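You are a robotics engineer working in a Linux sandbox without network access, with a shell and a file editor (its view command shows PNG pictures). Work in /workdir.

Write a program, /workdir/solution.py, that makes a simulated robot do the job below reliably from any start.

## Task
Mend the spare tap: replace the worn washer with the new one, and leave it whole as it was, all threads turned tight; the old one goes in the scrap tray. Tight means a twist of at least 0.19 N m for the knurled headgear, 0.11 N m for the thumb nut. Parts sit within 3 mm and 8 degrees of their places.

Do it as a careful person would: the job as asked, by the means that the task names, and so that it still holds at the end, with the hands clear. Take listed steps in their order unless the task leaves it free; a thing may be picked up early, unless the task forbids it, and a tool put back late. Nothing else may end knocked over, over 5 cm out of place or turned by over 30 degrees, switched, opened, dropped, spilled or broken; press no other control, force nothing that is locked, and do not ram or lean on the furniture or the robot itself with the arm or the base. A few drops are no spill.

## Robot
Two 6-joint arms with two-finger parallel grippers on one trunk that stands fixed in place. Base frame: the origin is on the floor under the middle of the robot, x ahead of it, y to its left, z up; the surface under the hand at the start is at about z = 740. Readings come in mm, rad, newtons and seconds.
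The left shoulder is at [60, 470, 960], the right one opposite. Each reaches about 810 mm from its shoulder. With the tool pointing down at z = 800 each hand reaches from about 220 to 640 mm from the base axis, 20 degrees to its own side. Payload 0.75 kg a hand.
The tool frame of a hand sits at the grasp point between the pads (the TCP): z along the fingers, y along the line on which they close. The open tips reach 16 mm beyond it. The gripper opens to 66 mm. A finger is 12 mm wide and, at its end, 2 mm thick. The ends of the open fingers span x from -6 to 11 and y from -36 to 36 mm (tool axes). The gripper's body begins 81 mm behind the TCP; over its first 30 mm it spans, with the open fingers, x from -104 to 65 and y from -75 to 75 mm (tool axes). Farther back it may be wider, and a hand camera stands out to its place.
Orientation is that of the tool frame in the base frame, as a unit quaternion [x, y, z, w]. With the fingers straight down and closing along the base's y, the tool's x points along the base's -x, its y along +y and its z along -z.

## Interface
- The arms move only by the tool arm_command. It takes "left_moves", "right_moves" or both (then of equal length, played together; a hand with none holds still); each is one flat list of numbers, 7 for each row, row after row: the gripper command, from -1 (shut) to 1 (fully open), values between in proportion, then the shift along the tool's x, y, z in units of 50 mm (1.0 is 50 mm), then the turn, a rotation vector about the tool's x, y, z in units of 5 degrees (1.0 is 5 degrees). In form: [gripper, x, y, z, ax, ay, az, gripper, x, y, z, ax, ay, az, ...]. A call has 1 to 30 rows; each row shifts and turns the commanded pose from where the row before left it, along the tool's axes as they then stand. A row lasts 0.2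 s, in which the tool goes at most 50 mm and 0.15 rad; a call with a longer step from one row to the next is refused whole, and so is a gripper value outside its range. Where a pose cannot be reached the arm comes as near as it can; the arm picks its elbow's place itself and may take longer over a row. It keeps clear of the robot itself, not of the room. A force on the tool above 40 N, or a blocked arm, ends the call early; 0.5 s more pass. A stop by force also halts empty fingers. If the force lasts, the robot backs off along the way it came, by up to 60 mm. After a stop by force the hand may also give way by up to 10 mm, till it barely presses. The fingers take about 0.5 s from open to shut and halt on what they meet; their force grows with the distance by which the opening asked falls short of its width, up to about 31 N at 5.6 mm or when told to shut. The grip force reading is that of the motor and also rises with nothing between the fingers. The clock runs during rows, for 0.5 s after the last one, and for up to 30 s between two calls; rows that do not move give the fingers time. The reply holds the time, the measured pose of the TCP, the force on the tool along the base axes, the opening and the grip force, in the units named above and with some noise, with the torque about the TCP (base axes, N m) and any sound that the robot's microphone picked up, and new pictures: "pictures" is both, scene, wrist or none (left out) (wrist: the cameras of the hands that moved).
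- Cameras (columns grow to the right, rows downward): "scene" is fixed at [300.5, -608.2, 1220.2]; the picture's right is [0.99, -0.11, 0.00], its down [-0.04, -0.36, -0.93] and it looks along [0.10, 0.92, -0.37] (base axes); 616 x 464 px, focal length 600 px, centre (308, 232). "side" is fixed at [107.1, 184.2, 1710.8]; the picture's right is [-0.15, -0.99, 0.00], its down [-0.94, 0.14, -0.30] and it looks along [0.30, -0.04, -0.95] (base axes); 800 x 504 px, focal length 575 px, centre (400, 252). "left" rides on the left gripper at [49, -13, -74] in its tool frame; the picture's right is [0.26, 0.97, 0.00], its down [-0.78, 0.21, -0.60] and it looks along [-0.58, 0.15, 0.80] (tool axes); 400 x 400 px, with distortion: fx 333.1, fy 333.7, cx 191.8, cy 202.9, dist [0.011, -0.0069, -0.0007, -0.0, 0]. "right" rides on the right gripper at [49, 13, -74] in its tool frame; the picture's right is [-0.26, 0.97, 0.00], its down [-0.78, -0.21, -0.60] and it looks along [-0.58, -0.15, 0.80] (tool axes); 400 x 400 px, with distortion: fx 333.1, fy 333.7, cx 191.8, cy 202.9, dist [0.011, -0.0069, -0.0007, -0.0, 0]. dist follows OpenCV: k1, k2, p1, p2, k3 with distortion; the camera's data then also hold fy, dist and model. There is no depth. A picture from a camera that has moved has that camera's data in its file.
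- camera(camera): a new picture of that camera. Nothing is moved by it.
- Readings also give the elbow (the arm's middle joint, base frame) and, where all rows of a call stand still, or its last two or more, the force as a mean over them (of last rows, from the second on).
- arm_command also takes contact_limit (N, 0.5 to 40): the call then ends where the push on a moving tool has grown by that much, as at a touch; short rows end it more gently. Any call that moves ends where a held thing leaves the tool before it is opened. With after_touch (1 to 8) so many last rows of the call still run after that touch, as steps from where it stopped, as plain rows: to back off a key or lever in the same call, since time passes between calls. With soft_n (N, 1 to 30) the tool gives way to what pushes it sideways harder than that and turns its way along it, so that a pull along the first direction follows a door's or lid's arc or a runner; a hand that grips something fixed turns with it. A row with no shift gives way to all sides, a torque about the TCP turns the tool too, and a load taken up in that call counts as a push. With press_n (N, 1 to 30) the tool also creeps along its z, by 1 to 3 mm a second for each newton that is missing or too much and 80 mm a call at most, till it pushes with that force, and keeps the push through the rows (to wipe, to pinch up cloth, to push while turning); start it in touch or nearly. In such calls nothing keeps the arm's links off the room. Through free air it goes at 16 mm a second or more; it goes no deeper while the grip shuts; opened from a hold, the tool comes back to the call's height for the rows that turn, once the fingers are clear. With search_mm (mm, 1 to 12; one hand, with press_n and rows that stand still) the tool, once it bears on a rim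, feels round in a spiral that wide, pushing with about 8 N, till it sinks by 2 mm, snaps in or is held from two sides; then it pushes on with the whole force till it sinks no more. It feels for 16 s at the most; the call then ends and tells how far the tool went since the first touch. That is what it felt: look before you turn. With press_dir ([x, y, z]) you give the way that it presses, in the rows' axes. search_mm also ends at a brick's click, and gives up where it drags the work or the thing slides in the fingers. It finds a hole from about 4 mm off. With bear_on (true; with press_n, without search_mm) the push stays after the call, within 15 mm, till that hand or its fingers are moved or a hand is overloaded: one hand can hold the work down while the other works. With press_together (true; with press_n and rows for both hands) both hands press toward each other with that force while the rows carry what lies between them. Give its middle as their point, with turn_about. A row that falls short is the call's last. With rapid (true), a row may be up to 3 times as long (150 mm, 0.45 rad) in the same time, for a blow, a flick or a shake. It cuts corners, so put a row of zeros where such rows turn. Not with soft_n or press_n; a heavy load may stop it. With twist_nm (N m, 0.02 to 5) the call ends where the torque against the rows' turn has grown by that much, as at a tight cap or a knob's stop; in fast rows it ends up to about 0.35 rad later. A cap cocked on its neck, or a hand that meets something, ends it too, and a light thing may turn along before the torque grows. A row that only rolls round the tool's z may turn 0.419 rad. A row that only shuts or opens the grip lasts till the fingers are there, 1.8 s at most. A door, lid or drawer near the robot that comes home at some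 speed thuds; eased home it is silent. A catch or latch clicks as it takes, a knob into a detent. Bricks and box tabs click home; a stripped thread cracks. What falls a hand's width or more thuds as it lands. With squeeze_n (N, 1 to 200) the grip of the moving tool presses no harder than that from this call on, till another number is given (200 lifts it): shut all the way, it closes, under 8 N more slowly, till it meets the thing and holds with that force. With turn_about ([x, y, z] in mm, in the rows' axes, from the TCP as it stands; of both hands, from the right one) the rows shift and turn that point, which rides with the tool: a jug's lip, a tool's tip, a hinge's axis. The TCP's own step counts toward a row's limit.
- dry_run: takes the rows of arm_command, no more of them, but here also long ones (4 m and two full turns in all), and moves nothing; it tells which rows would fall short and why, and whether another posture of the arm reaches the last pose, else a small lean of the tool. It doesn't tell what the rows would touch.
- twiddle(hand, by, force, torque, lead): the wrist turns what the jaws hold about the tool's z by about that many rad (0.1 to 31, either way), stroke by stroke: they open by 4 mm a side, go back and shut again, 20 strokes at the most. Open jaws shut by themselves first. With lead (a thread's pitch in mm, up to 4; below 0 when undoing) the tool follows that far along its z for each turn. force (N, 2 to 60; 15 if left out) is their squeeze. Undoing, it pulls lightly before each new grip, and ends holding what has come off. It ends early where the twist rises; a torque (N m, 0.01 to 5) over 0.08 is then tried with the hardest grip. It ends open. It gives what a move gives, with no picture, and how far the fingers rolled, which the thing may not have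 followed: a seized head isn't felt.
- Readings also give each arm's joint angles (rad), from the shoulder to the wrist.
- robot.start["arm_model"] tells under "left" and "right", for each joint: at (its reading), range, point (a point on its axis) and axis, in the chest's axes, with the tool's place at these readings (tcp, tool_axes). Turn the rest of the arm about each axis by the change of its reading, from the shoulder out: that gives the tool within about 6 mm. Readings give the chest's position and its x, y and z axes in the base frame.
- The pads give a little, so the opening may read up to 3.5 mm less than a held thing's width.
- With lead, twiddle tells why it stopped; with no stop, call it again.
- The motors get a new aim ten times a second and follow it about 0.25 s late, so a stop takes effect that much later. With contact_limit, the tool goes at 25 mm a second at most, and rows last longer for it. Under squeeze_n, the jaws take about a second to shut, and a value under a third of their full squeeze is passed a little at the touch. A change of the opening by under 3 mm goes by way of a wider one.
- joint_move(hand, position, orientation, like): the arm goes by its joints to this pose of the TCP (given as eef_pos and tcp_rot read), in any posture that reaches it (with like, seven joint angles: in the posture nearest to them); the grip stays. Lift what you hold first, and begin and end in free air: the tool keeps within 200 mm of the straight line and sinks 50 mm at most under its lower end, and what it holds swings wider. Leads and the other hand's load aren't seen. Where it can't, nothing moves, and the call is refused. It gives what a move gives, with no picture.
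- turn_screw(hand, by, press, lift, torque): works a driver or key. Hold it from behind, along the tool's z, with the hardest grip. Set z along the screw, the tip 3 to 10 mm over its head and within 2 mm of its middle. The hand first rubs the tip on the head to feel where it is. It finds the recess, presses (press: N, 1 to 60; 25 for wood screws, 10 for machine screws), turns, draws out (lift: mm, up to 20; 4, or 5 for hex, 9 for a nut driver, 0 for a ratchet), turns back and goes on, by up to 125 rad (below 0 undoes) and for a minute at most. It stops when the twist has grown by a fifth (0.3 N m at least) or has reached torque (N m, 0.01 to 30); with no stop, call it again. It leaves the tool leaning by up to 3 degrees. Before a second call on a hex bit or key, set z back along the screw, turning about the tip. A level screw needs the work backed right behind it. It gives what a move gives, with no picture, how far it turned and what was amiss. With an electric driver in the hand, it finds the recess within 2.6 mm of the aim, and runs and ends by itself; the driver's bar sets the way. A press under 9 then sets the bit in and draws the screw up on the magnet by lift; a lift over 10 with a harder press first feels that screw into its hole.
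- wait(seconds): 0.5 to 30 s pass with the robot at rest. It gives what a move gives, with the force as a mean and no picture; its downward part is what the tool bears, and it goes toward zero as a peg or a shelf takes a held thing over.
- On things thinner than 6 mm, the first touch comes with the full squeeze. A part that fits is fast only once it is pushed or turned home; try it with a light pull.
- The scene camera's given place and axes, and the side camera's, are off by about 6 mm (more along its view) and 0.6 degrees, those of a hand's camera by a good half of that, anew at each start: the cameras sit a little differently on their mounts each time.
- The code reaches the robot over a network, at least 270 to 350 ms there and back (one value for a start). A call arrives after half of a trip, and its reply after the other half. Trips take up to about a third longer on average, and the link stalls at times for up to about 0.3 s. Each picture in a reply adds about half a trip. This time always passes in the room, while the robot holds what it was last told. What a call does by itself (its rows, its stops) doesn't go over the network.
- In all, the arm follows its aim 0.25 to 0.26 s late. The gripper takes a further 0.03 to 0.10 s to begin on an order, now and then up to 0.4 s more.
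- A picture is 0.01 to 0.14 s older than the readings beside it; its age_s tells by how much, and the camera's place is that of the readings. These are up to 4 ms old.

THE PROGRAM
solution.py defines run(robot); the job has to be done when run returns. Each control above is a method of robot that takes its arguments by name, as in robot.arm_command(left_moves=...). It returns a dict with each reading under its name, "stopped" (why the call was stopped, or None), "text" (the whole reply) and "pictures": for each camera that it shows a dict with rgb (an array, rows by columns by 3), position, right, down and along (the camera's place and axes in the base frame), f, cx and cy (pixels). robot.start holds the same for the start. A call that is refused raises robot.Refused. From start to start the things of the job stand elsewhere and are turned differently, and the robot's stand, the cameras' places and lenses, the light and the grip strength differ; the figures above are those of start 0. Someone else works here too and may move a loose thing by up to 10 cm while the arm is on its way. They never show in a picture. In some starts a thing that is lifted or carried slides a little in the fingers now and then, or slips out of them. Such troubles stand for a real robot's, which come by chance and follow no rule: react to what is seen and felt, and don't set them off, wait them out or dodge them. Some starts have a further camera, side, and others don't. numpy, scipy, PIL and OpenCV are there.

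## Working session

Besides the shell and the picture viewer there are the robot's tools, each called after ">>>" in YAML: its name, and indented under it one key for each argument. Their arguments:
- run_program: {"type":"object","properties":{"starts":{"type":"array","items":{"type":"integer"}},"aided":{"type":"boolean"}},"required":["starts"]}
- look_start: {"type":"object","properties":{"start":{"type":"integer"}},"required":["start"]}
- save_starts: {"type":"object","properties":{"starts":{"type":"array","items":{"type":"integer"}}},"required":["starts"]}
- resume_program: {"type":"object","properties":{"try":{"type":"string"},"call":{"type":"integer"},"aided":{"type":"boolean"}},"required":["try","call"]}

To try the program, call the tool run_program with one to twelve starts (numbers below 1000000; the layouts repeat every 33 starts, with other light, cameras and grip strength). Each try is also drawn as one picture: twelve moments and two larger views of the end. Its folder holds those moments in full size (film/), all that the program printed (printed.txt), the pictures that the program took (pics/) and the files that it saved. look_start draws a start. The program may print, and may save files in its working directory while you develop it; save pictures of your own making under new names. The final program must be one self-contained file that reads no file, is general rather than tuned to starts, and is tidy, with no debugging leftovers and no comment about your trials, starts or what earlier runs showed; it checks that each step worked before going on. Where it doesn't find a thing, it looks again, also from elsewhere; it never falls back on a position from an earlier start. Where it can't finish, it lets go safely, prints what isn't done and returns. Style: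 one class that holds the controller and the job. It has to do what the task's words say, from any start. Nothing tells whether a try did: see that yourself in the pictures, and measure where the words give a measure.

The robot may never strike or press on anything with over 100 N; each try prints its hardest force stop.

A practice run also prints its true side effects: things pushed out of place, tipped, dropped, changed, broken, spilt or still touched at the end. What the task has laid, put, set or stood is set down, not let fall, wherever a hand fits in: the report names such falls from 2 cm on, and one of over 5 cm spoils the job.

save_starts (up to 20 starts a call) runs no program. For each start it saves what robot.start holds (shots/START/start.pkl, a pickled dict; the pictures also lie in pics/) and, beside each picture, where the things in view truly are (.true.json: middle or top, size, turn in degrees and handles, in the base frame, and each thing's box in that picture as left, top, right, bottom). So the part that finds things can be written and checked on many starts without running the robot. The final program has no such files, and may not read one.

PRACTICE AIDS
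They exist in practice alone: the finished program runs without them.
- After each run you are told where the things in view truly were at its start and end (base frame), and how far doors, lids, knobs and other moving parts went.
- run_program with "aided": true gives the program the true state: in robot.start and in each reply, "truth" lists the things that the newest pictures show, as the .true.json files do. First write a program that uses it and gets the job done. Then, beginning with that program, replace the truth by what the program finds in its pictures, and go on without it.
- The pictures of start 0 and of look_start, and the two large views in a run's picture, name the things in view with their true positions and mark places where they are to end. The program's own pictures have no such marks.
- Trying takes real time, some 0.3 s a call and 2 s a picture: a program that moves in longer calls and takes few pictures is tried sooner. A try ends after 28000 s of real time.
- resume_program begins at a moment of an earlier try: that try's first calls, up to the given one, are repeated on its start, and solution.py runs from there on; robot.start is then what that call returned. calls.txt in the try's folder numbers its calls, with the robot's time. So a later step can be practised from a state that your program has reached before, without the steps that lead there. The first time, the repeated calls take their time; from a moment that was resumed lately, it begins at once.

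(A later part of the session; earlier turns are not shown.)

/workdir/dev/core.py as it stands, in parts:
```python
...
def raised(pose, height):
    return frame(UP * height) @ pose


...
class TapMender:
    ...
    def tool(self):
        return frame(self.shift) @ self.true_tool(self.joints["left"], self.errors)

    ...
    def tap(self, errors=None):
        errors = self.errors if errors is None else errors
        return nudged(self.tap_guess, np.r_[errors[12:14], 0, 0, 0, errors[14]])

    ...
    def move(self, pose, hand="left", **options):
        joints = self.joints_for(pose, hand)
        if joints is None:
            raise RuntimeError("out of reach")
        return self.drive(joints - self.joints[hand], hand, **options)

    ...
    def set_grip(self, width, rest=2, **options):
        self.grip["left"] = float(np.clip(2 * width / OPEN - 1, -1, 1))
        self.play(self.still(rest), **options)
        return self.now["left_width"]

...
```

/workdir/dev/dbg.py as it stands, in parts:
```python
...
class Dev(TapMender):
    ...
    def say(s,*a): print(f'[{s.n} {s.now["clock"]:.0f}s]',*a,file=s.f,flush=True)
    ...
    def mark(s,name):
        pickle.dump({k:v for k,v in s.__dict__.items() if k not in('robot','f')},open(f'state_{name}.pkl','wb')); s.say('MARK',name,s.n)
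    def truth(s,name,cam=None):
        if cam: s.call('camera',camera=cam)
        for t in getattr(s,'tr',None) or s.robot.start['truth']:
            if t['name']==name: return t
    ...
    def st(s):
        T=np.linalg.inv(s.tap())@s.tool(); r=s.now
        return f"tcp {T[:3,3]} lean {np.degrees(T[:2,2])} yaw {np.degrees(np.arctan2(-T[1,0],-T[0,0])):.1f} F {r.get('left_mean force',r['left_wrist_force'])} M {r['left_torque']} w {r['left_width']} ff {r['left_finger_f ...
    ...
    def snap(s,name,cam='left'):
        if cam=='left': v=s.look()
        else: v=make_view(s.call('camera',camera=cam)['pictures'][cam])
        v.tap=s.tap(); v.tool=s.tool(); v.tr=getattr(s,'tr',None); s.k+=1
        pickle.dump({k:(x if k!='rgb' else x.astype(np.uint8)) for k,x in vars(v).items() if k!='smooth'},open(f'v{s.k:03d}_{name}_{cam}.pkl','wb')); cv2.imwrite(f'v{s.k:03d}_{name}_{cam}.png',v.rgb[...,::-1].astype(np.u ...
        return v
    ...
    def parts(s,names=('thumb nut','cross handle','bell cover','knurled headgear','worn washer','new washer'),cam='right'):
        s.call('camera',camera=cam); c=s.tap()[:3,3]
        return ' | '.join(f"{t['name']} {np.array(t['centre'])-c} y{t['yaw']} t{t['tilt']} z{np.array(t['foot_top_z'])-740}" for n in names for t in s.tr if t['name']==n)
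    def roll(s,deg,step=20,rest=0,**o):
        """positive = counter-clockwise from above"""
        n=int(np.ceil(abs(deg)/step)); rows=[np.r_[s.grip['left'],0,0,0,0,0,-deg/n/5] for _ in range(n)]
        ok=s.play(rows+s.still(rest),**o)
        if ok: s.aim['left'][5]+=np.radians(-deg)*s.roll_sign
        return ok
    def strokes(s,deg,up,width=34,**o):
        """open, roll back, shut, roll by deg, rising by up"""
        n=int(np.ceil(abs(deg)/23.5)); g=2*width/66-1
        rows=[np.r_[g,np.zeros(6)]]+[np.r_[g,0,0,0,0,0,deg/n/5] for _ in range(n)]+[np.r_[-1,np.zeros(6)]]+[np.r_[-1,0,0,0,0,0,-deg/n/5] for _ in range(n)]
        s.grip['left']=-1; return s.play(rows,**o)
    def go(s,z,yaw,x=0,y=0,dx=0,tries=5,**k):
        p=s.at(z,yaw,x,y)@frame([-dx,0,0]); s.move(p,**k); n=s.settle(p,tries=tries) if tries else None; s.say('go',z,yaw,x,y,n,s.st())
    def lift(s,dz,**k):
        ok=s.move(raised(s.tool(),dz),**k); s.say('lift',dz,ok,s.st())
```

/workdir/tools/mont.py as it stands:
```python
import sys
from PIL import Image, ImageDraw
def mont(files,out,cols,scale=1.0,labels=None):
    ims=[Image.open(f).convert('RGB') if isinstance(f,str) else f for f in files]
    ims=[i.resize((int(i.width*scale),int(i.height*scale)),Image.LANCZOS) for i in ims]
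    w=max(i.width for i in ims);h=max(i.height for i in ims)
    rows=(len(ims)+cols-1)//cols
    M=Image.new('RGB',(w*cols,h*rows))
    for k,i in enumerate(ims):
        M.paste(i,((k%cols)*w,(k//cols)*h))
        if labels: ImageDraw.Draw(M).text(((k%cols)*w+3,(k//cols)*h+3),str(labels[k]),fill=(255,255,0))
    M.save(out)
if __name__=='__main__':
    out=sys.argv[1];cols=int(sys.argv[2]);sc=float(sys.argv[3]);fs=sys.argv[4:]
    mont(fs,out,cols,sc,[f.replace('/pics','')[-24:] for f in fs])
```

```bash
cd /workdir && d=$(ls -d runs/* | tail -1); echo $d; cut -c1-330 $d/log.txt; python tools/mont.py tmp/a.png 4 1 $d/v*.png
```

```text
runs/016_start1
[218 351s] go 210 -45 0 0 None tcp [ -0.8   -0.12 211.92] lean [-0.11 -0.01] yaw -45.6 F [-0.4, 0.9, -3.5] M [0.01, -0.11, 0.03] w 30.6 ff 33.4
[220 354s] go 200 -45 -60 120 None tcp [-57.71 116.93 206.44] lean [ 0.74 -0.86] yaw -45.8 F [4.5, -6.8, -0.1] M [0.06, 0.09, -0.05] w 30.6 ff 32.8
[223 360s] go 45 -45 -60 120 -1 tcp [-59.43 122.06  44.14] lean [0.   0.18] yaw -45.7 F [-2.5, 3.1, 0.0] M [-0.1, -0.02, 0.13] w 30.6 ff 32.6
[224 362s] go 17 -45 -60 120 None tcp [-59.66 122.28  16.33] lean [-0.38  0.52] yaw -45.6 F [-4.1, 3.1, 2.3] M [0.11, 0.04, -0.07] w 30.6 ff 32.8
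[226 364s] tcp [-59.29 122.07  15.82] lean [-0.33  0.36] yaw -45.6 F [-2.56, 3.59, 2.74] M [0.05, 0.07, -0.04] w 59.5 ff 0.0
[227 365s] lift 50 True tcp [-59.62 121.03  64.59] lean [-0.4   0.32] yaw -45.5 F [-1.5, 1.3, -4.9] M [0.01, -0.08, 0.0] w 59.5 ff 0.1
[229 365s] thumb nut [-68.55 199.14   8.  ] y-45.0 t0 z[ 0. 16.] | cross handle [-62.55 122.14   6.  ] y-91.0 t0 z[ 0. 12.] | bell cover [-0.55 -2.86 98.  ] y-90.0 t0 z[ 78. 118.] | knurled headgear [ -0.55  -2.86 108.  ] y-90.0 t0 z[ 70. 146.] | new washer [117.45 -90.86  19.  ] y89.0 t0 z[ 0. 39.]
[230 369s] go 200 0 -60 120 None tcp [-61.13 120.37 199.35] lean [ 0.03 -0.46] yaw -1.0 F [1.4, -0.1, -3.5] M [-0.02, 0.01, -0.05] w 59.5 ff 0.1
[237 380s] go 190 0 0 0 -1 tcp [  2.22  -1.05 191.36] lean [0.09 0.23] yaw -0.6 F [-1.3, 1.1, 0.0] M [-0.06, -0.06, 0.12] w 65.6 ff 0.1
[241 384s] go 150 0 0 0 1 tcp [  1.93  -0.18 149.5 ] lean [-0.17  0.32] yaw 0.0 F [1.0, -1.4, 2.9] M [0.09, 0.04, 0.05] w 65.6 ff 0.0
[247 390s] go 108 0 0 0 4 tcp [  1.96  -0.08 107.03] lean [ 0.09 -0.19] yaw -0.5 F [5.6, -8.5, -2.6] M [0.1, 0.0, 0.09] w 65.6 ff 0.1
[247 390s] MARK atbell 247
[249 393s] tcp [  1.19   0.94 107.24] lean [-0.13  0.16] yaw -1.1 F [2.08, -2.75, -0.58] M [0.03, -0.08, -0.06] w 47.3 ff 33.5
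[252 395s] lift 15 True tcp [  0.75   0.97 120.02] lean [-0.23  0.07] yaw -1.0 F [1.6, -3.7, -5.5] M [-0.03, -0.11, 0.03] w 47.3 ff 33.3
[253 395s] thumb nut [-68.55 199.14   8.  ] y-45.0 t0 z[ 0. 16.] | cross handle [-62.55 122.14   6.  ] y-91.0 t0 z[ 0. 12.] | bell cover [ -1.55  -1.86 111.  ] y-90.0 t0 z[ 91. 131.] | knurled headgear [ -0.55  -2.86 108.  ] y-90.0 t0 z[ 70. 146.] | new washer [117.45 -90.86  19.  ] y89.0 t0 z[ 0. 39.]
[259 404s] go 195 0 0 0 -1 tcp [  1.53   1.07 196.25] lean [-0.25  0.24] yaw -0.5 F [-2.4, 4.2, -1.7] M [-0.06, 0.04, 0.07] w 47.3 ff 33.3
[260 404s] thumb nut [-68.55 199.14   8.  ] y-45.0 t0 z[ 0. 16.] | cross handle [-62.55 122.14   6.  ] y-91.0 t0 z[ 0. 12.] | bell cover [ -0.55  -1.86 188.  ] y-90.0 t0 z[167. 208.] | knurled headgear [ -0.55  -2.86 108.  ] y-90.0 t0 z[ 70. 146.] | new washer [117.45 -90.86  19.  ] y89.0 t0 z[ 0. 39.]
[262 404s] MARK blift 262
```

View /workdir/tmp/a.png

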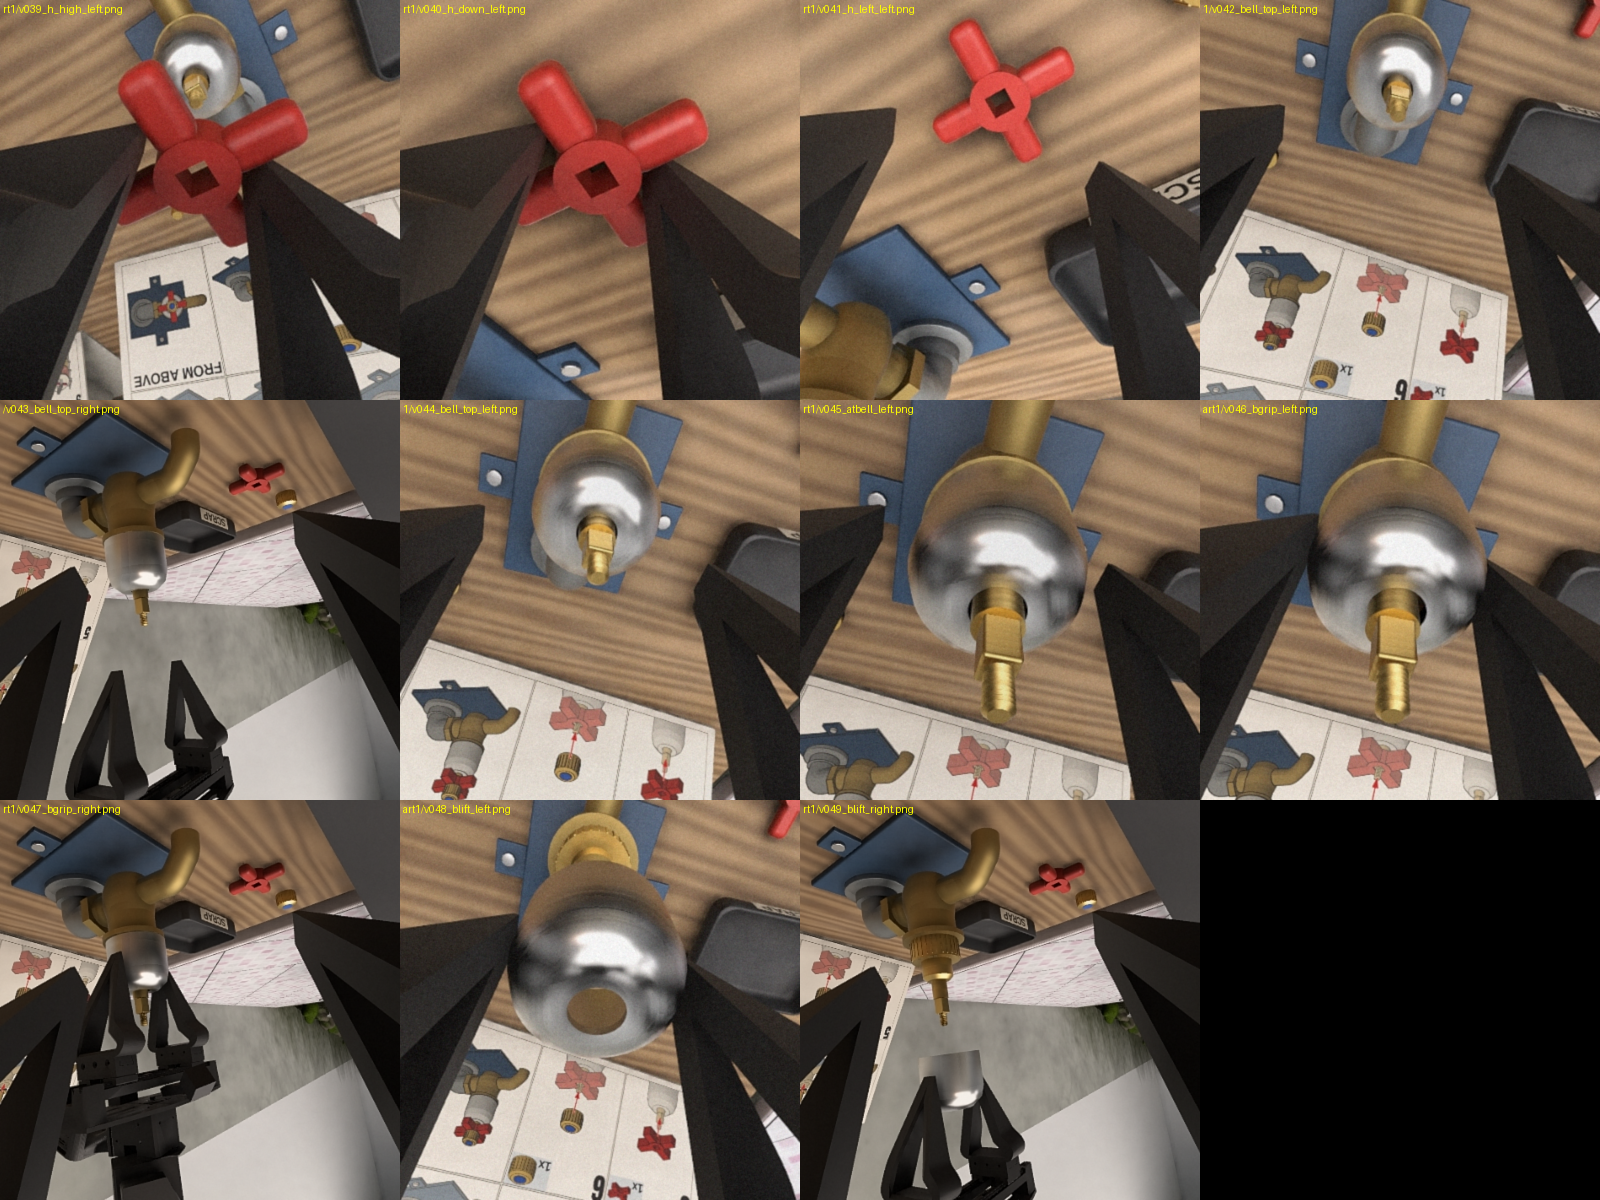

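```bash
cd /workdir && cat > solution.py <<'E'
import sys; sys.path.insert(0,'/workdir/dev')
from dbg import *
def run(robot):
    e=Dev(robot,'/workdir/runs/016_start1/state_blift.pkl')
    e.go(200,0,40,-110,tries=0); e.go(60,0,40,-110,tries=1); e.go(28,0,40,-110,tries=0,speed=30); e.snap('b_down'); e.set_grip(66); e.say(e.st()); e.lift(60); e.snap('b_left'); e.say(e.parts(cam='left'))
    e.go(200,0,40,-110,tries=0); e.go(190,0,tries=0); e.snap('gear_top'); e.snap('gear_top','right')
    e.go(190,-200,tries=0);e.go(150,-200); e.snap('gear_top'); e.go(98,-200); e.mark('atgear'); e.snap('atgear')
    e.set_grip(0,3); e.say(e.st()); e.snap('ggrip'); e.snap('ggrip','right')
    for d in (3,3,3,3,3,5,10,30,60,180):
        e.roll(d,rest=2); e.say(d,e.st())
        if d>=10: e.say(e.parts(['knurled headgear']))
    for k in range(8):
        e.move(raised(e.tool(),1.2))
        e.strokes(300,0,50); e.say('rolled',e.st()); e.say('   ',e.parts(['knurled headgear']))
        e.mark(f'g{k}')
    e.lift(15,speed=30,contact_limit=15); e.say(e.parts(['knurled headgear','worn washer'])); e.snap('glift'); e.snap('glift','right'); e.mark('glift')
E
```

```text
(no output)
```

>>> resume_program:
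  try: "016_start1"
  call: 262
  aided: true

```text
start 1: the program ran to its end; ended at 547 s after 73 calls; force stops 0; side effects: tp head is still touched; tp worn does not stay where it was left; picture: runs/017_start1/film.png
truly, at the start (base frame, mm): new washer middle [454.0, 12.0, 759.0], turned 89.0 degrees; bell cover middle [336.0, 100.0, 838.0], turned -90.0 degrees; cross handle middle [336.0, 100.0, 870.0], turned -90.0 degrees; thumb nut middle [336.0, 100.0, 885.0], turned -90.0 degrees; scrap top [391.0, 265.0, 744.0], turned -88.0 degrees; scrap tray middle [391.0, 265.0, 753.0], turned -88.0 degrees; red tin middle [291.0, -235.0, 763.0], turned 0.0 degrees; yellow tin middle [471.0, -235.0, 763.0], turned 0.0 degrees; tap leaflet middle [633.0, 81.0, 873.0], turned -101.0 degrees
truly, at the end (base frame, mm): new washer middle [454.0, 12.0, 759.0], turned 89.0 degrees; bell cover middle [373.0, -8.0, 760.0], turned -90.0 degrees; cross handle middle [274.0, 225.0, 746.0], turned -91.0 degrees; knurled headgear middle [334.0, 103.0, 859.0], turned 66.0 degrees; thumb nut middle [268.0, 302.0, 748.0], turned -45.0 degrees; worn washer middle [335.0, 102.0, 821.0], turned -83.0 degrees; scrap top [391.0, 265.0, 744.0], turned -88.0 degrees; scrap tray middle [391.0, 265.0, 753.0], turned -88.0 degrees; red tin middle [291.0, -235.0, 763.0], turned 0.0 degrees; tap leaflet middle [633.0, 81.0, 873.0], turned -101.0 degrees; yellow tin middle [471.0, -235.0, 763.0], turned 0.0 degrees; rice rack middle [331.0, -375.0, 755.0], turned -90.0 degrees
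```

```bash
cd /workdir && d=$(ls -d runs/* | tail -1); echo $d; cut -c1-170 $d/log.txt | grep -v MARK; python tools/mont.py tmp/a.png 4 1 $d/v*.png
```

```text
runs/017_start1
[263 410s] go 200 0 40 -110 None tcp [  39.34 -113.44  202.6 ] lean [ 0.27 -0.38] yaw -1.1 F [-8.5, 12.6, -2.5] M [-0.04, 0.06, 0.01] w 47.3 ff 32.9
[265 414s] go 60 0 40 -110 -1 tcp [  37.99 -107.97   53.66] lean [-0.28  0.54] yaw 0.0 F [2.7, -4.9, -2.6] M [-0.04, -0.08, 0.09] w 47.3 ff 33.4
[266 416s] go 28 0 40 -110 None tcp [  38.08 -108.09   29.15] lean [ 0.01 -0.06] yaw -0.7 F [-5.9, 8.0, 4.2] M [-0.1, -0.09, 0.06] w 47.3 ff 32.8
[268 418s] tcp [  36.41 -105.17   23.09] lean [-0.52  0.77] yaw -0.8 F [-7.81, 10.76, 2.59] M [-0.06, -0.09, 0.03] w 66.0 ff 0.0
[269 420s] lift 60 True tcp [  35.59 -103.33   76.58] lean [-0.7   1.26] yaw -0.8 F [-0.9, -0.4, -4.5] M [-0.07, 0.03, -0.04] w 66.0 ff 0.1
[271 420s] thumb nut [-68.55 199.14   8.  ] y-45.0 t0 z[ 0. 16.] | cross handle [-62.55 122.14   6.  ] y-91.0 t0 z[ 0. 12.] | bell cover [  36.45 -110.86   20.  ] y-90.0 
[272 423s] go 200 0 40 -110 None tcp [  41.04 -112.36  217.84] lean [ 1.01 -1.68] yaw -0.7 F [-8.4, 13.1, -2.5] M [0.02, -0.1, -0.09] w 66.0 ff 0.0
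[273 427s] go 190 0 0 0 None tcp [ -3.5    3.99 185.73] lean [-0.05 -0.12] yaw -0.5 F [5.8, -8.8, 0.6] M [0.05, 0.07, 0.06] w 66.0 ff 0.1
[276 435s] go 190 -200 0 0 None tcp [ -1.46   3.79 194.55] lean [-0.01  0.09] yaw 160.2 F [-5.9, 7.5, -2.0] M [-0.04, -0.05, 0.08] w 66.0 ff 0.0
[282 442s] go 150 -200 0 0 -1 tcp [ -0.11   0.02 149.07] lean [-0.14 -0.27] yaw 159.3 F [3.6, -3.5, -2.6] M [0.11, 0.03, 0.06] w 66.0 ff 0.0
[289 451s] go 98 -200 0 0 -1 tcp [ 0.13  0.51 98.75] lean [-0.01 -0.01] yaw 159.4 F [1.3, -2.7, -1.9] M [0.07, -0.03, 0.07] w 66.0 ff 0.1
[291 453s] tcp [ 0.31 -0.29 98.94] lean [-0.06 -0.24] yaw 159.4 F [1.65, -2.48, -0.54] M [-0.03, -0.11, 0.04] w 37.4 ff 32.5
[294 456s] 3 tcp [ 0.03 -0.2  99.06] lean [ 0.12 -0.05] yaw 161.0 F [1.04, -1.13, 0.02] M [-0.1, 0.01, -0.32] w 37.4 ff 32.7
[295 457s] 3 tcp [-0.17  0.01 98.95] lean [ 0.04 -0.04] yaw 164.6 F [0.29, -1.35, -0.19] M [-0.07, -0.01, -0.21] w 37.1 ff 32.1
[296 459s] 3 tcp [ 0.63 -0.3  98.96] lean [ 0.18 -0.07] yaw 167.2 F [4.61, -5.75, -0.11] M [0.11, 0.11, -0.33] w 37.1 ff 31.6
[297 460s] 3 tcp [ 0.23 -0.2  98.96] lean [ 0.21 -0.08] yaw 169.8 F [0.3, -0.39, 0.1] M [0.02, -0.15, -0.5] w 36.7 ff 31.5
[298 462s] 3 tcp [ 0.14 -0.2  99.06] lean [0.14 0.04] yaw 172.9 F [0.63, -0.96, -0.09] M [-0.18, 0.0, -0.41] w 36.7 ff 31.1
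[299 463s] 5 tcp [ 0.14 -0.2  99.06] lean [0.2  0.02] yaw 178.1 F [0.56, -0.25, 0.07] M [-0.06, -0.13, -0.44] w 36.7 ff 31.3
[300 464s] 10 tcp [ 0.14 -0.2  99.06] lean [ 0.18 -0.02] yaw -171.6 F [1.15, -1.5, 0.12] M [0.05, -0.08, -0.29] w 36.7 ff 31.1
[301 464s] knurled headgear [ -0.55  -2.86 108.  ] y-71.0 t0 z[ 70. 146.]
[302 467s] 30 tcp [ 0.14 -0.   99.26] lean [ 0.14 -0.08] yaw -141.3 F [1.84, -3.04, 0.08] M [0.19, 0.07, -0.09] w 36.7 ff 31.4
[303 467s] knurled headgear [ -0.55  -2.86 108.  ] y-41.0 t0 z[ 70. 146.]
[304 469s] 60 tcp [ 0.04  0.5  99.65] lean [ 0.08 -0.09] yaw -81.1 F [1.88, -3.26, 0.31] M [0.03, -0.1, -0.13] w 36.7 ff 31.2
[305 469s] knurled headgear [ -0.55  -2.86 108.  ] y19.0 t0 z[ 71. 146.]
[306 473s] 180 tcp [  0.13  -0.09 100.34] lean [ 0.24 -0.25] yaw 98.9 F [2.09, -3.12, 0.6] M [0.09, -0.03, -0.09] w 36.7 ff 31.6
[307 473s] knurled headgear [ -0.55  -2.86 109.  ] y-161.0 t0 z[ 72. 147.]
[309 481s] rolled tcp [  0.15   1.02 102.55] lean [-0.01 -0.01] yaw 98.3 F [0.1, -0.3, 0.5] M [-0.08, -0.3, -0.1] w 37.1 ff 33.3
[310 481s]     knurled headgear [ -0.55  -2.86 111.  ] y138.0 t0 z[ 73. 149.]
[312 490s] rolled tcp [ -0.04   0.43 104.64] lean [ 0.08 -0.08] yaw 98.3 F [1.9, -1.7, 1.2] M [0.15, -0.19, -0.12] w 37.4 ff 33.2
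[313 490s]     knurled headgear [ -0.55  -2.86 113.  ] y76.0 t0 z[ 75. 151.]
[315 499s] rolled tcp [ -0.04   0.72 105.24] lean [ 0.16 -0.16] yaw 98.6 F [1.8, -2.9, -0.2] M [-0.07, -0.17, -0.12] w 37.1 ff 32.9
[316 499s]     knurled headgear [ -0.55  -2.86 114.  ] y16.0 t0 z[ 76. 152.]
[318 508s] rolled tcp [  0.06   1.93 104.94] lean [ 0.08 -0.08] yaw 98.6 F [0.5, 0.3, 0.0] M [-0.04, -0.01, -0.04] w 37.1 ff 33.3
[319 508s]     knurled headgear [ -0.55  -2.86 114.  ] y-45.0 t0 z[ 76. 152.]
[321 517s] rolled tcp [ -0.24   2.04 105.73] lean [-0.08 -0.09] yaw 98.7 F [2.5, -3.7, 0.7] M [-0.03, -0.06, -0.02] w 37.4 ff 32.9
[322 517s]     knurled headgear [ -0.55  -2.86 115.  ] y-107.0 t0 z[ 77. 152.]
[324 526s] rolled tcp [ -0.23   2.74 105.24] lean [-0.09  0.07] yaw 98.9 F [3.9, -5.4, -0.4] M [0.02, -0.04, -0.08] w 37.4 ff 33.0
[325 526s]     knurled headgear [ -0.55  -2.86 114.  ] y-169.0 t0 z[ 76. 152.]
[327 534s] rolled tcp [ -0.21   3.04 106.65] lean [-0.09  0.24] yaw 98.6 F [1.6, -2.0, -0.7] M [-0.03, -0.1, -0.09] w 37.1 ff 32.6
[328 534s]     knurled headgear [ -0.55  -2.86 115.  ] y131.0 t1 z[ 77. 153.]
[330 543s] rolled tcp [ -0.4    4.26 107.36] lean [-0.26  0.39] yaw 99.2 F [2.1, -2.6, 0.0] M [-0.1, 0.01, 0.0] w 37.1 ff 33.2
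[331 543s]     knurled headgear [ -0.55  -3.86 115.  ] y66.0 t3 z[ 76. 154.]
[332 545s] lift 15 True tcp [ -2.81   7.51 110.21] lean [-0.94  1.5 ] yaw 99.5 F [3.4, -3.0, -9.2] M [-0.29, -0.16, -0.07] w 37.1 ff 32.9
[333 545s] knurled headgear [ -2.55   0.14 118.  ] y66.0 t0 z[ 80. 156.] | worn washer [-2.55 -0.86 80.  ] y-83.0 t7 z[ 59. 102.]
```

View /workdir/tmp/a.png

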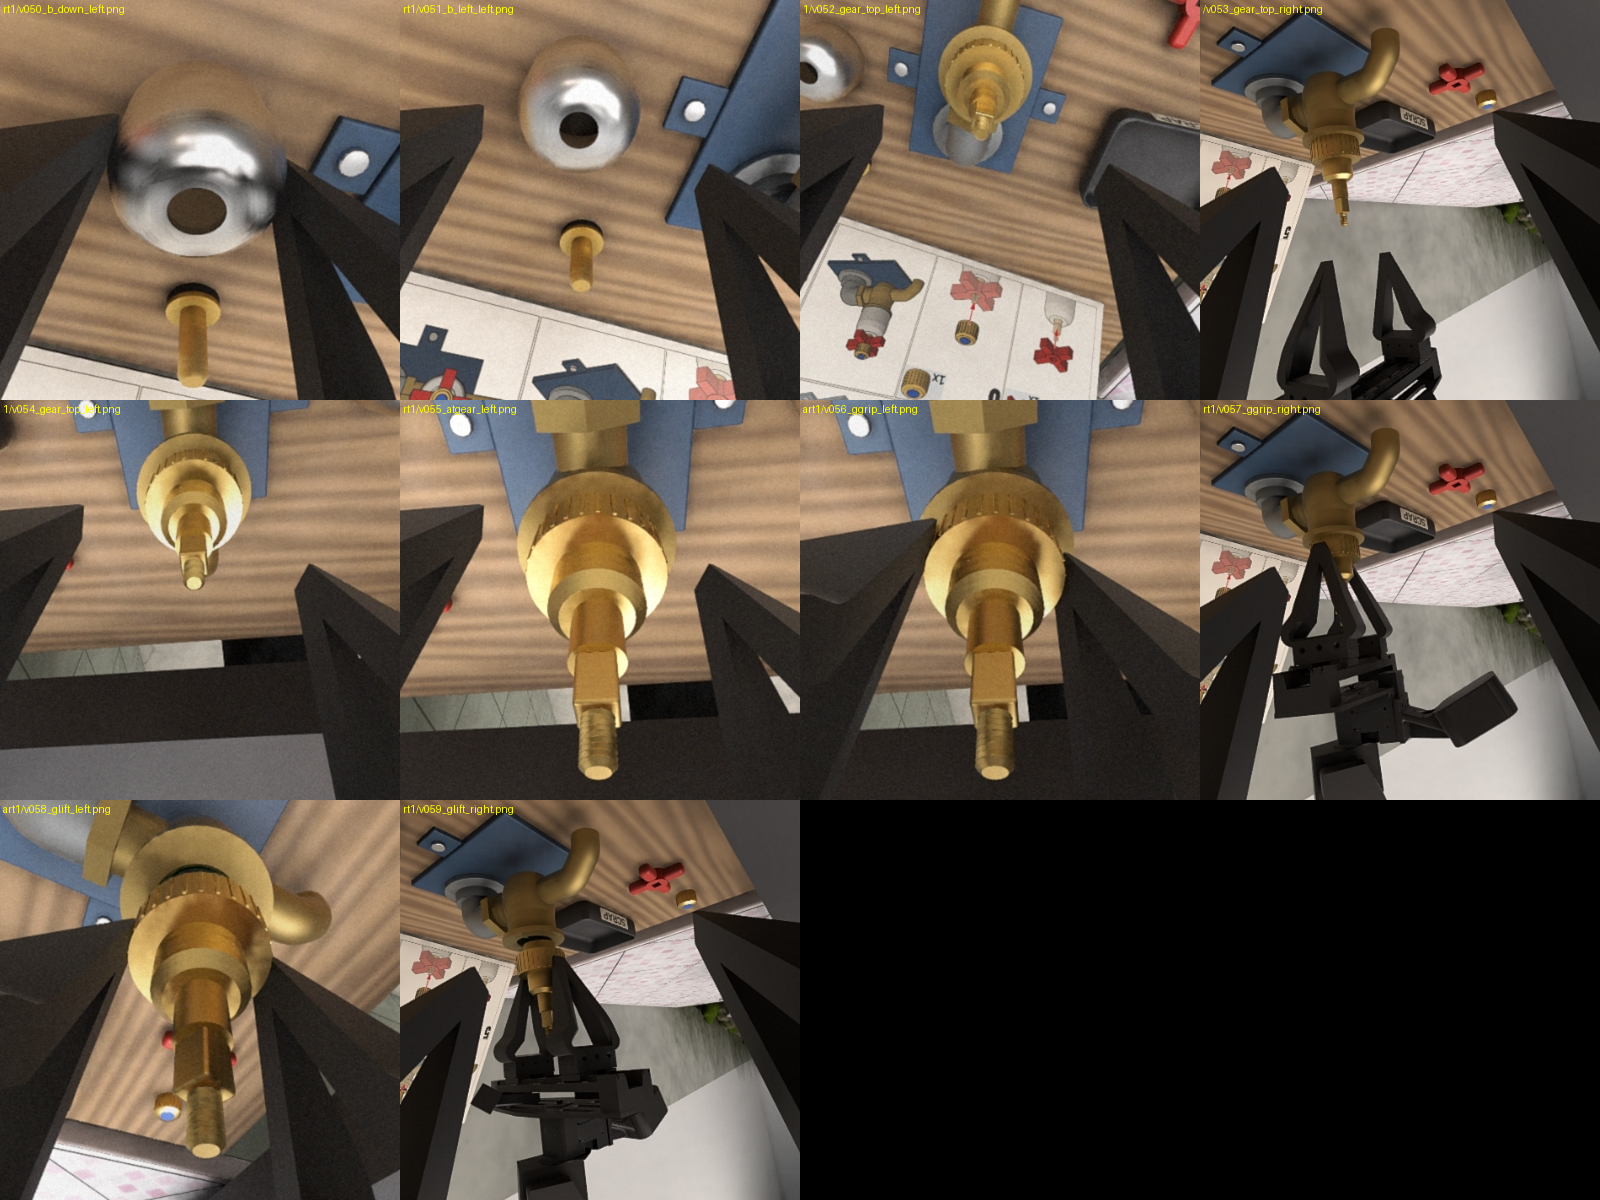

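```bash
cd /workdir && grep MARK runs/017_start1/log.txt | tr '\n' ' '; cat > solution.py <<'E'
import sys; sys.path.insert(0,'/workdir/dev')
from dbg import *
def run(robot):
    e=Dev(robot,'/workdir/runs/017_start1/state_g2.pkl')
    for z in (108,111,115,120,126,132,140,150):
        e.go(z,99,tries=0,speed=40); e.say('    ',e.parts(['knurled headgear','worn washer']))
        if z in (115,132,150): e.snap('glift','right')
    e.snap('glift')
    e.go(200,99,tries=0); e.go(200,0,tries=0); e.snap('ghigh'); e.snap('ghigh','right')
    e.go(200,0,-55,-100,tries=0); e.go(60,0,-55,-100,tries=2); e.go(28,0,-55,-100,tries=0,speed=30); e.snap('g_down'); e.say(e.parts(['knurled headgear'],cam='left')); e.set_grip(66); e.say(e.st()); e.lift(90); e.snap('g_left'); e.say(e.parts(cam='left'))
    e.mark('gdown')
    e.go(200,0,-55,-100,tries=0); e.go(190,0,tries=0); e.snap('worn_top'); e.snap('worn_top','right'); e.say(e.parts(['worn washer']))
    e.go(170,0,-45,tries=0); e.snap('worn_top');  e.go(135,0,tries=3); e.snap('worn_top'); e.mark('overworn')
E
```

```text
[289 451s] MARK atgear 289 [310 481s] MARK g0 310 [313 490s] MARK g1 313 [316 499s] MARK g2 316 [319 508s] MARK g3 319 [322 517s] MARK g4 322 [325 526s] MARK g5 325 [328 534s] MARK g6 328 [331 543s] MARK g7 331 [335 545s] MARK glift 335 
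```

>>> resume_program:
  try: "017_start1"
  call: 316
  aided: true

```text
start 1: the program ran to its end; ended at 551 s after 47 calls; force stops 0; side effects: none; picture: runs/018_start1/film.png
truly, at the start (base frame, mm): new washer middle [454.0, 12.0, 759.0], turned 89.0 degrees; bell cover middle [336.0, 100.0, 838.0], turned -90.0 degrees; cross handle middle [336.0, 100.0, 870.0], turned -90.0 degrees; thumb nut middle [336.0, 100.0, 885.0], turned -90.0 degrees; scrap top [391.0, 265.0, 744.0], turned -88.0 degrees; scrap tray middle [391.0, 265.0, 753.0], turned -88.0 degrees; red tin middle [291.0, -235.0, 763.0], turned 0.0 degrees; yellow tin middle [471.0, -235.0, 763.0], turned 0.0 degrees; tap leaflet middle [633.0, 81.0, 873.0], turned -101.0 degrees
truly, at the end (base frame, mm): new washer middle [454.0, 12.0, 759.0], turned 89.0 degrees; bell cover middle [373.0, -8.0, 760.0], turned -90.0 degrees; cross handle middle [274.0, 225.0, 746.0], turned -91.0 degrees; knurled headgear middle [281.0, 0.0, 778.0], turned -84.0 degrees; thumb nut middle [268.0, 302.0, 748.0], turned -45.0 degrees; worn washer middle [336.0, 100.0, 817.0], turned -90.0 degrees; scrap top [391.0, 265.0, 744.0], turned -88.0 degrees; scrap tray middle [391.0, 265.0, 753.0], turned -88.0 degrees; red tin middle [291.0, -235.0, 763.0], turned 0.0 degrees; tap leaflet middle [633.0, 81.0, 873.0], turned -101.0 degrees; yellow tin middle [471.0, -235.0, 763.0], turned 0.0 degrees; rice rack middle [331.0, -375.0, 755.0], turned -90.0 degrees
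```

```bash
cd /workdir && d=$(ls -d runs/* | tail -1); echo $d; cut -c1-390 $d/log.txt; python tools/mont.py tmp/a.png 4 1 $d/v*.png
```

```text
runs/018_start1
[317 501s] go 108 99 0 0 None tcp [ -0.13   1.53 105.34] lean [ 0.   -0.01] yaw 99.2 F [-1.9, 1.2, -1.7] M [-0.15, -0.05, -0.04] w 37.1 ff 32.7
[318 501s]      knurled headgear [ -0.55  -2.86 114.  ] y16.0 t0 z[ 76. 152.]
[319 503s] go 111 99 0 0 None tcp [ -1.56   3.37 107.48] lean [-0.51  0.79] yaw 99.2 F [-1.3, 1.5, -4.5] M [-0.08, 0.0, 0.02] w 37.1 ff 32.8
[320 503s]      knurled headgear [ -1.55  -0.86 116.  ] y16.0 t1 z[ 78. 154.]
[321 504s] go 115 99 0 0 None tcp [  0.54   0.16 112.35] lean [-0.33  0.48] yaw 98.6 F [-1.6, 1.6, -5.5] M [-0.09, -0.02, 0.11] w 37.1 ff 32.7
[322 504s]      knurled headgear [  0.45  -3.86 121.  ] y16.0 t1 z[ 83. 159.] | worn washer [-0.55 -2.86 78.  ] y-90.0 t1 z[58. 97.]
[324 506s] go 120 99 0 0 None tcp [  1.44  -1.15 119.82] lean [ 0.18 -0.14] yaw 98.4 F [4.4, -6.1, -5.0] M [-0.11, -0.04, 0.08] w 37.1 ff 32.4
[325 506s]      knurled headgear [  1.45  -4.86 128.  ] y15.0 t0 z[ 91. 166.] | worn washer [ 0.45 -3.86 78.  ] y-90.0 t3 z[58. 99.]
[326 508s] go 126 99 0 0 None tcp [ -0.6    0.79 126.02] lean [-0.23  0.25] yaw 98.4 F [1.1, -0.3, -7.0] M [0.02, 0.09, 0.01] w 37.1 ff 33.3
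[327 508s]      knurled headgear [ -0.55  -2.86 135.  ] y15.0 t0 z[ 97. 173.] | worn washer [-0.55 -2.86 77.  ] y-90.0 t0 z[58. 97.]
[328 510s] go 132 99 0 0 None tcp [  0.3   -0.42 132.68] lean [ 0.12 -0.38] yaw 98.4 F [0.8, -1.9, -5.1] M [0.1, -0.01, 0.0] w 37.1 ff 32.5
[329 510s]      knurled headgear [  0.45  -4.86 142.  ] y15.0 t0 z[104. 180.] | worn washer [-0.55 -2.86 77.  ] y-90.0 t0 z[58. 97.]
[331 512s] go 140 99 0 0 None tcp [  0.16   0.6  140.1 ] lean [0.05 0.03] yaw 98.8 F [-0.3, 0.7, -6.2] M [-0.11, -0.02, -0.07] w 37.1 ff 32.9
[332 512s]      knurled headgear [  0.45  -3.86 149.  ] y16.0 t0 z[112. 187.] | worn washer [-0.55 -2.86 77.  ] y-90.0 t0 z[58. 97.]
[333 514s] go 150 99 0 0 None tcp [  0.12   0.62 151.89] lean [ 0.14 -0.04] yaw 98.7 F [0.0, 0.6, -5.6] M [-0.09, 0.01, 0.07] w 37.1 ff 33.1
[334 514s]      knurled headgear [  0.45  -3.86 161.  ] y16.0 t0 z[123. 199.] | worn washer [-0.55 -2.86 77.  ] y-90.0 t0 z[58. 97.]
[337 517s] go 200 99 0 0 None tcp [  0.55   0.17 201.84] lean [ 0.28 -0.08] yaw 98.7 F [0.6, 0.1, -5.9] M [-0.05, -0.02, 0.06] w 37.1 ff 32.6
[338 521s] go 200 0 0 0 None tcp [ -0.26  -1.32 203.88] lean [-0.17 -0.56] yaw -0.7 F [-3.3, 6.0, -3.8] M [0.0, -0.06, 0.09] w 37.1 ff 33.3
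[341 524s] go 200 0 -55 -100 None tcp [-55.4  -99.8  202.05] lean [ 0.23 -0.26] yaw -1.0 F [-4.8, 11.2, -3.3] M [-0.09, 0.02, -0.08] w 37.1 ff 33.0
[344 529s] go 60 0 -55 -100 -1 tcp [-55.05 -98.9   58.28] lean [0.13 0.13] yaw -0.1 F [-0.9, 1.3, -4.4] M [0.05, 0.09, 0.1] w 37.1 ff 32.7
[345 532s] go 28 0 -55 -100 None tcp [ -54.73 -100.54   29.38] lean [ 0.17 -0.46] yaw -0.8 F [-0.8, -0.5, 4.3] M [0.11, 0.08, 0.03] w 37.1 ff 33.0
[347 532s] knurled headgear [ -56.55 -102.86   38.  ] y-84.0 t0 z[ 0. 76.]
[348 534s] tcp [-55.4  -98.52  27.51] lean [-0.03  0.12] yaw -0.7 F [-2.2, 3.69, 2.84] M [-0.08, -0.09, 0.05] w 66.0 ff 0.0
[349 536s] lift 90 True tcp [-54.6  -99.75 113.71] lean [-0.16  0.18] yaw -0.9 F [0.0, 1.2, -3.9] M [-0.1, 0.02, -0.01] w 66.0 ff 0.0
[351 536s] thumb nut [-68.55 199.14   8.  ] y-45.0 t0 z[ 0. 16.] | cross handle [-62.55 122.14   6.  ] y-91.0 t0 z[ 0. 12.] | bell cover [  36.45 -110.86   20.  ] y-90.0 t0 z[ 0. 40.] | knurled headgear [ -55.55 -102.86   38.  ] y-84.0 t0 z[ 0. 75.] | worn washer [-0.55 -2.86 77.  ] y-90.0 t0 z[58. 97.] | new washer [117.45 -90.86  19.  ] y89.0 t0 z[ 0. 39.]
[351 536s] MARK gdown 351
[352 538s] go 200 0 -55 -100 None tcp [ -54.62 -100.9   201.73] lean [ 0.1  -0.49] yaw -0.8 F [-0.1, 1.2, -4.1] M [-0.09, -0.02, -0.05] w 66.0 ff 0.2
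[353 541s] go 190 0 0 0 None tcp [  1.69  -3.26 196.39] lean [ 0.51 -0.94] yaw -0.1 F [6.9, -9.5, 0.0] M [0.15, 0.0, 0.04] w 66.0 ff 0.0
[356 541s] worn washer [-0.55 -2.86 77.  ] y-90.0 t0 z[58. 97.]
[357 544s] go 170 0 -45 0 None tcp [-44.32   1.12 173.72] lean [ 0.22 -0.67] yaw -0.7 F [5.6, -6.9, -0.2] M [-0.03, 0.01, -0.05] w 66.0 ff 0.1
[362 550s] go 135 0 0 0 -1 tcp [  0.25  -1.01 135.51] lean [0.03 0.06] yaw -0.6 F [-2.1, 2.2, 0.5] M [-0.08, 0.01, 0.11] w 66.0 ff 0.2
[363 550s] MARK overworn 363
```

View /workdir/tmp/a.png

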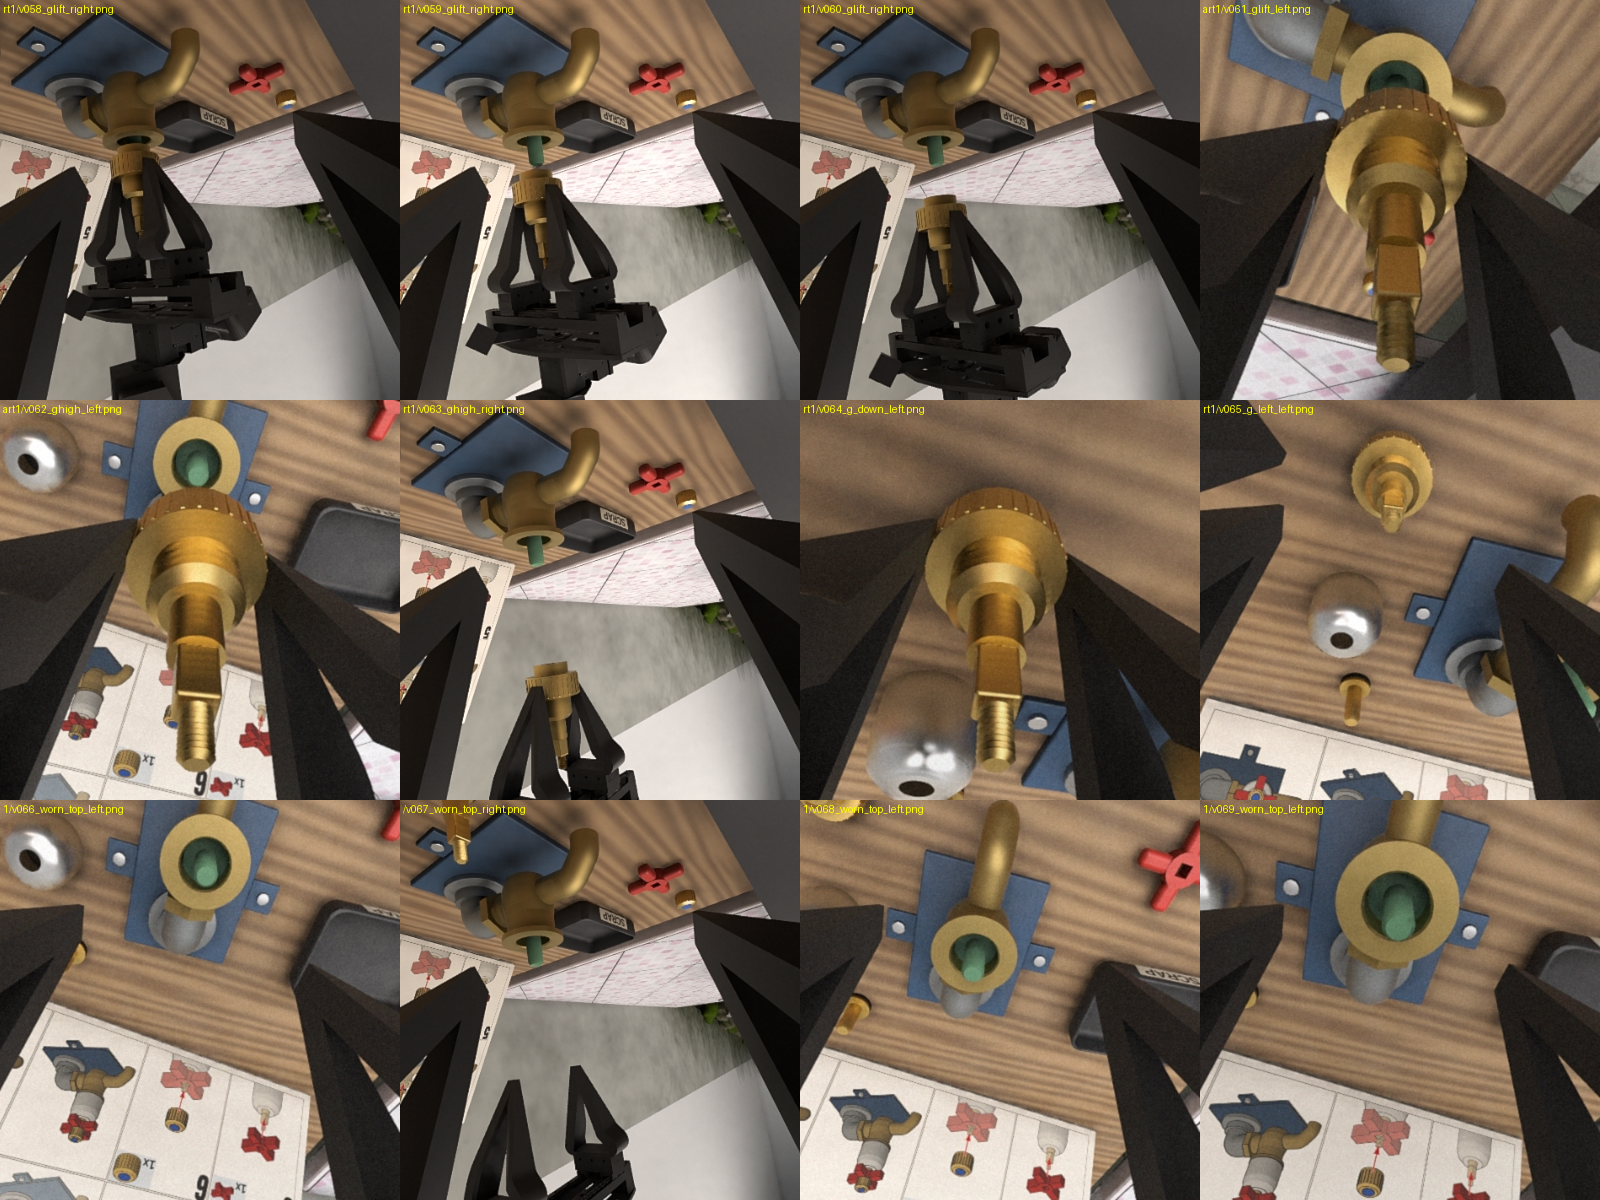

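```bash
cd /workdir && cat >> dev/dbg.py <<'E'
    def where(s,name,cam='left'):
        t=s.truth(name,cam); c=np.array(t['centre'])-s.tap()[:3,3]+[0.55,2.86,0]; return c[0],c[1]
    def put(s,z,yaw,x,y,width=66):
        s.go(200,yaw,x,y,tries=0); s.go(z+25,yaw,x,y,tries=1); s.go(z,yaw,x,y,tries=0,speed=30); s.set_grip(width); s.say(s.st())
E
cat > solution.py <<'E'
import sys; sys.path.insert(0,'/workdir/dev')
from dbg import *
def run(robot):
    e=Dev(robot,'/workdir/runs/018_start1/state_overworn.pkl')
    e.set_grip(30); e.go(99,0,dx=2.5,tries=3); e.set_grip(0,3); e.say(e.st()); e.snap('wgrip')
    for z in (105,112,122,140): e.go(z,0,dx=2.5,tries=0,speed=40); e.say('    ',e.parts(['worn washer']))
    e.snap('wlift'); e.snap('wlift','right'); e.go(200,0,tries=0)
    e.put(44,0,55,165,30); e.lift(60); e.snap('wtray'); e.say(e.parts(['worn washer'],cam='left'))
    e.go(200,0,55,165,tries=0); e.go(200,-30,117,-88,tries=0); e.go(90,-30,118,-88,dx=2.5,tries=2); e.snap('new'); e.go(41,-30,118,-88,dx=2.5,tries=3); e.set_grip(0,3); e.say(e.st()); e.snap('ngrip')
    e.go(200,-30,117,-88,tries=0); e.go(160,-30,dx=2.5,tries=2); e.snap('nover'); e.go(124,-30,dx=2.5); e.say(e.parts(['new washer'])); e.mark('nover'); e.snap('nover','right')
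    for z in (112,104,99): e.go(z,-30,dx=2.5,tries=0,speed=30,contact_limit=10); e.say('    ',e.parts(['new washer']))
    e.set_grip(30); e.lift(60); e.snap('nin'); e.say(e.parts(['new washer'])); e.mark('nin')
    e.set_grip(66); e.go(200,0,tries=0); e.go(200,0,-55,-100,tries=0); e.go(110,0,-55,-100,tries=2); e.go(29,0,-55,-100,tries=3); e.set_grip(0,3); e.say(e.st()); e.snap('ggrip')
    e.go(100,0,-55,-100,tries=0); e.go(200,0,-55,-100,tries=0); e.go(200,120,tries=0); e.go(150,120,tries=1); e.go(131,120); e.say(e.parts(['knurled headgear','new washer'])); e.snap('gover'); e.snap('gover','right'); e.mark('gover')
E
```

```text
(no output)
```

>>> resume_program:
  try: "018_start1"
  call: 363
  aided: true

```text
start 1: the program crashed; ended at 583 s after 26 calls; force stops 0; side effects: none; picture: runs/019_start1/film.png
truly, at the start (base frame, mm): new washer middle [454.0, 12.0, 759.0], turned 89.0 degrees; bell cover middle [336.0, 100.0, 838.0], turned -90.0 degrees; cross handle middle [336.0, 100.0, 870.0], turned -90.0 degrees; thumb nut middle [336.0, 100.0, 885.0], turned -90.0 degrees; scrap top [391.0, 265.0, 744.0], turned -88.0 degrees; scrap tray middle [391.0, 265.0, 753.0], turned -88.0 degrees; red tin middle [291.0, -235.0, 763.0], turned 0.0 degrees; yellow tin middle [471.0, -235.0, 763.0], turned 0.0 degrees; tap leaflet middle [633.0, 81.0, 873.0], turned -101.0 degrees
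truly, at the end (base frame, mm): new washer middle [454.0, 12.0, 759.0], turned 89.0 degrees; bell cover middle [373.0, -8.0, 760.0], turned -90.0 degrees; cross handle middle [274.0, 225.0, 746.0], turned -91.0 degrees; knurled headgear middle [281.0, 0.0, 778.0], turned -84.0 degrees; thumb nut middle [268.0, 302.0, 748.0], turned -45.0 degrees; worn washer middle [390.0, 264.0, 763.0], turned -91.0 degrees; scrap top [391.0, 265.0, 744.0], turned -88.0 degrees; scrap tray middle [391.0, 265.0, 753.0], turned -88.0 degrees; red tin middle [291.0, -235.0, 763.0], turned 0.0 degrees; tap leaflet middle [633.0, 81.0, 873.0], turned -101.0 degrees; yellow tin middle [471.0, -235.0, 763.0], turned 0.0 degrees; rice rack middle [331.0, -375.0, 755.0], turned -90.0 degrees
Traceback (most recent call last):
  File "solution.py", line 9, in run
    e.go(200,0,55,165,tries=0); e.go(200,-30,117,-88,tries=0); e.go(90,-30,118,-88,dx=2.5,tries=2); e.snap('new'); e.go(41,-30,118,-88,dx=2.5,tries=3); e.set_grip(0,3); e.say(e.st()); e.snap('ngrip')
                                ~~~~^^^^^^^^^^^^^^^^^^^^^^^^^
  File "/workdir/dev/dbg.py", line 64, in go
    p=s.at(z,yaw,x,y)@frame([-dx,0,0]); s.move(p,**k); n=s.settle(p,tries=tries) if tries else None; s.say('go',z,yaw,x,y,n,s.st())
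                                        ~~~~~~^^^^^^^
  File "/workdir/dev/core.py", line 354, in move
    raise RuntimeError("out of reach")
RuntimeError: out of reach
```

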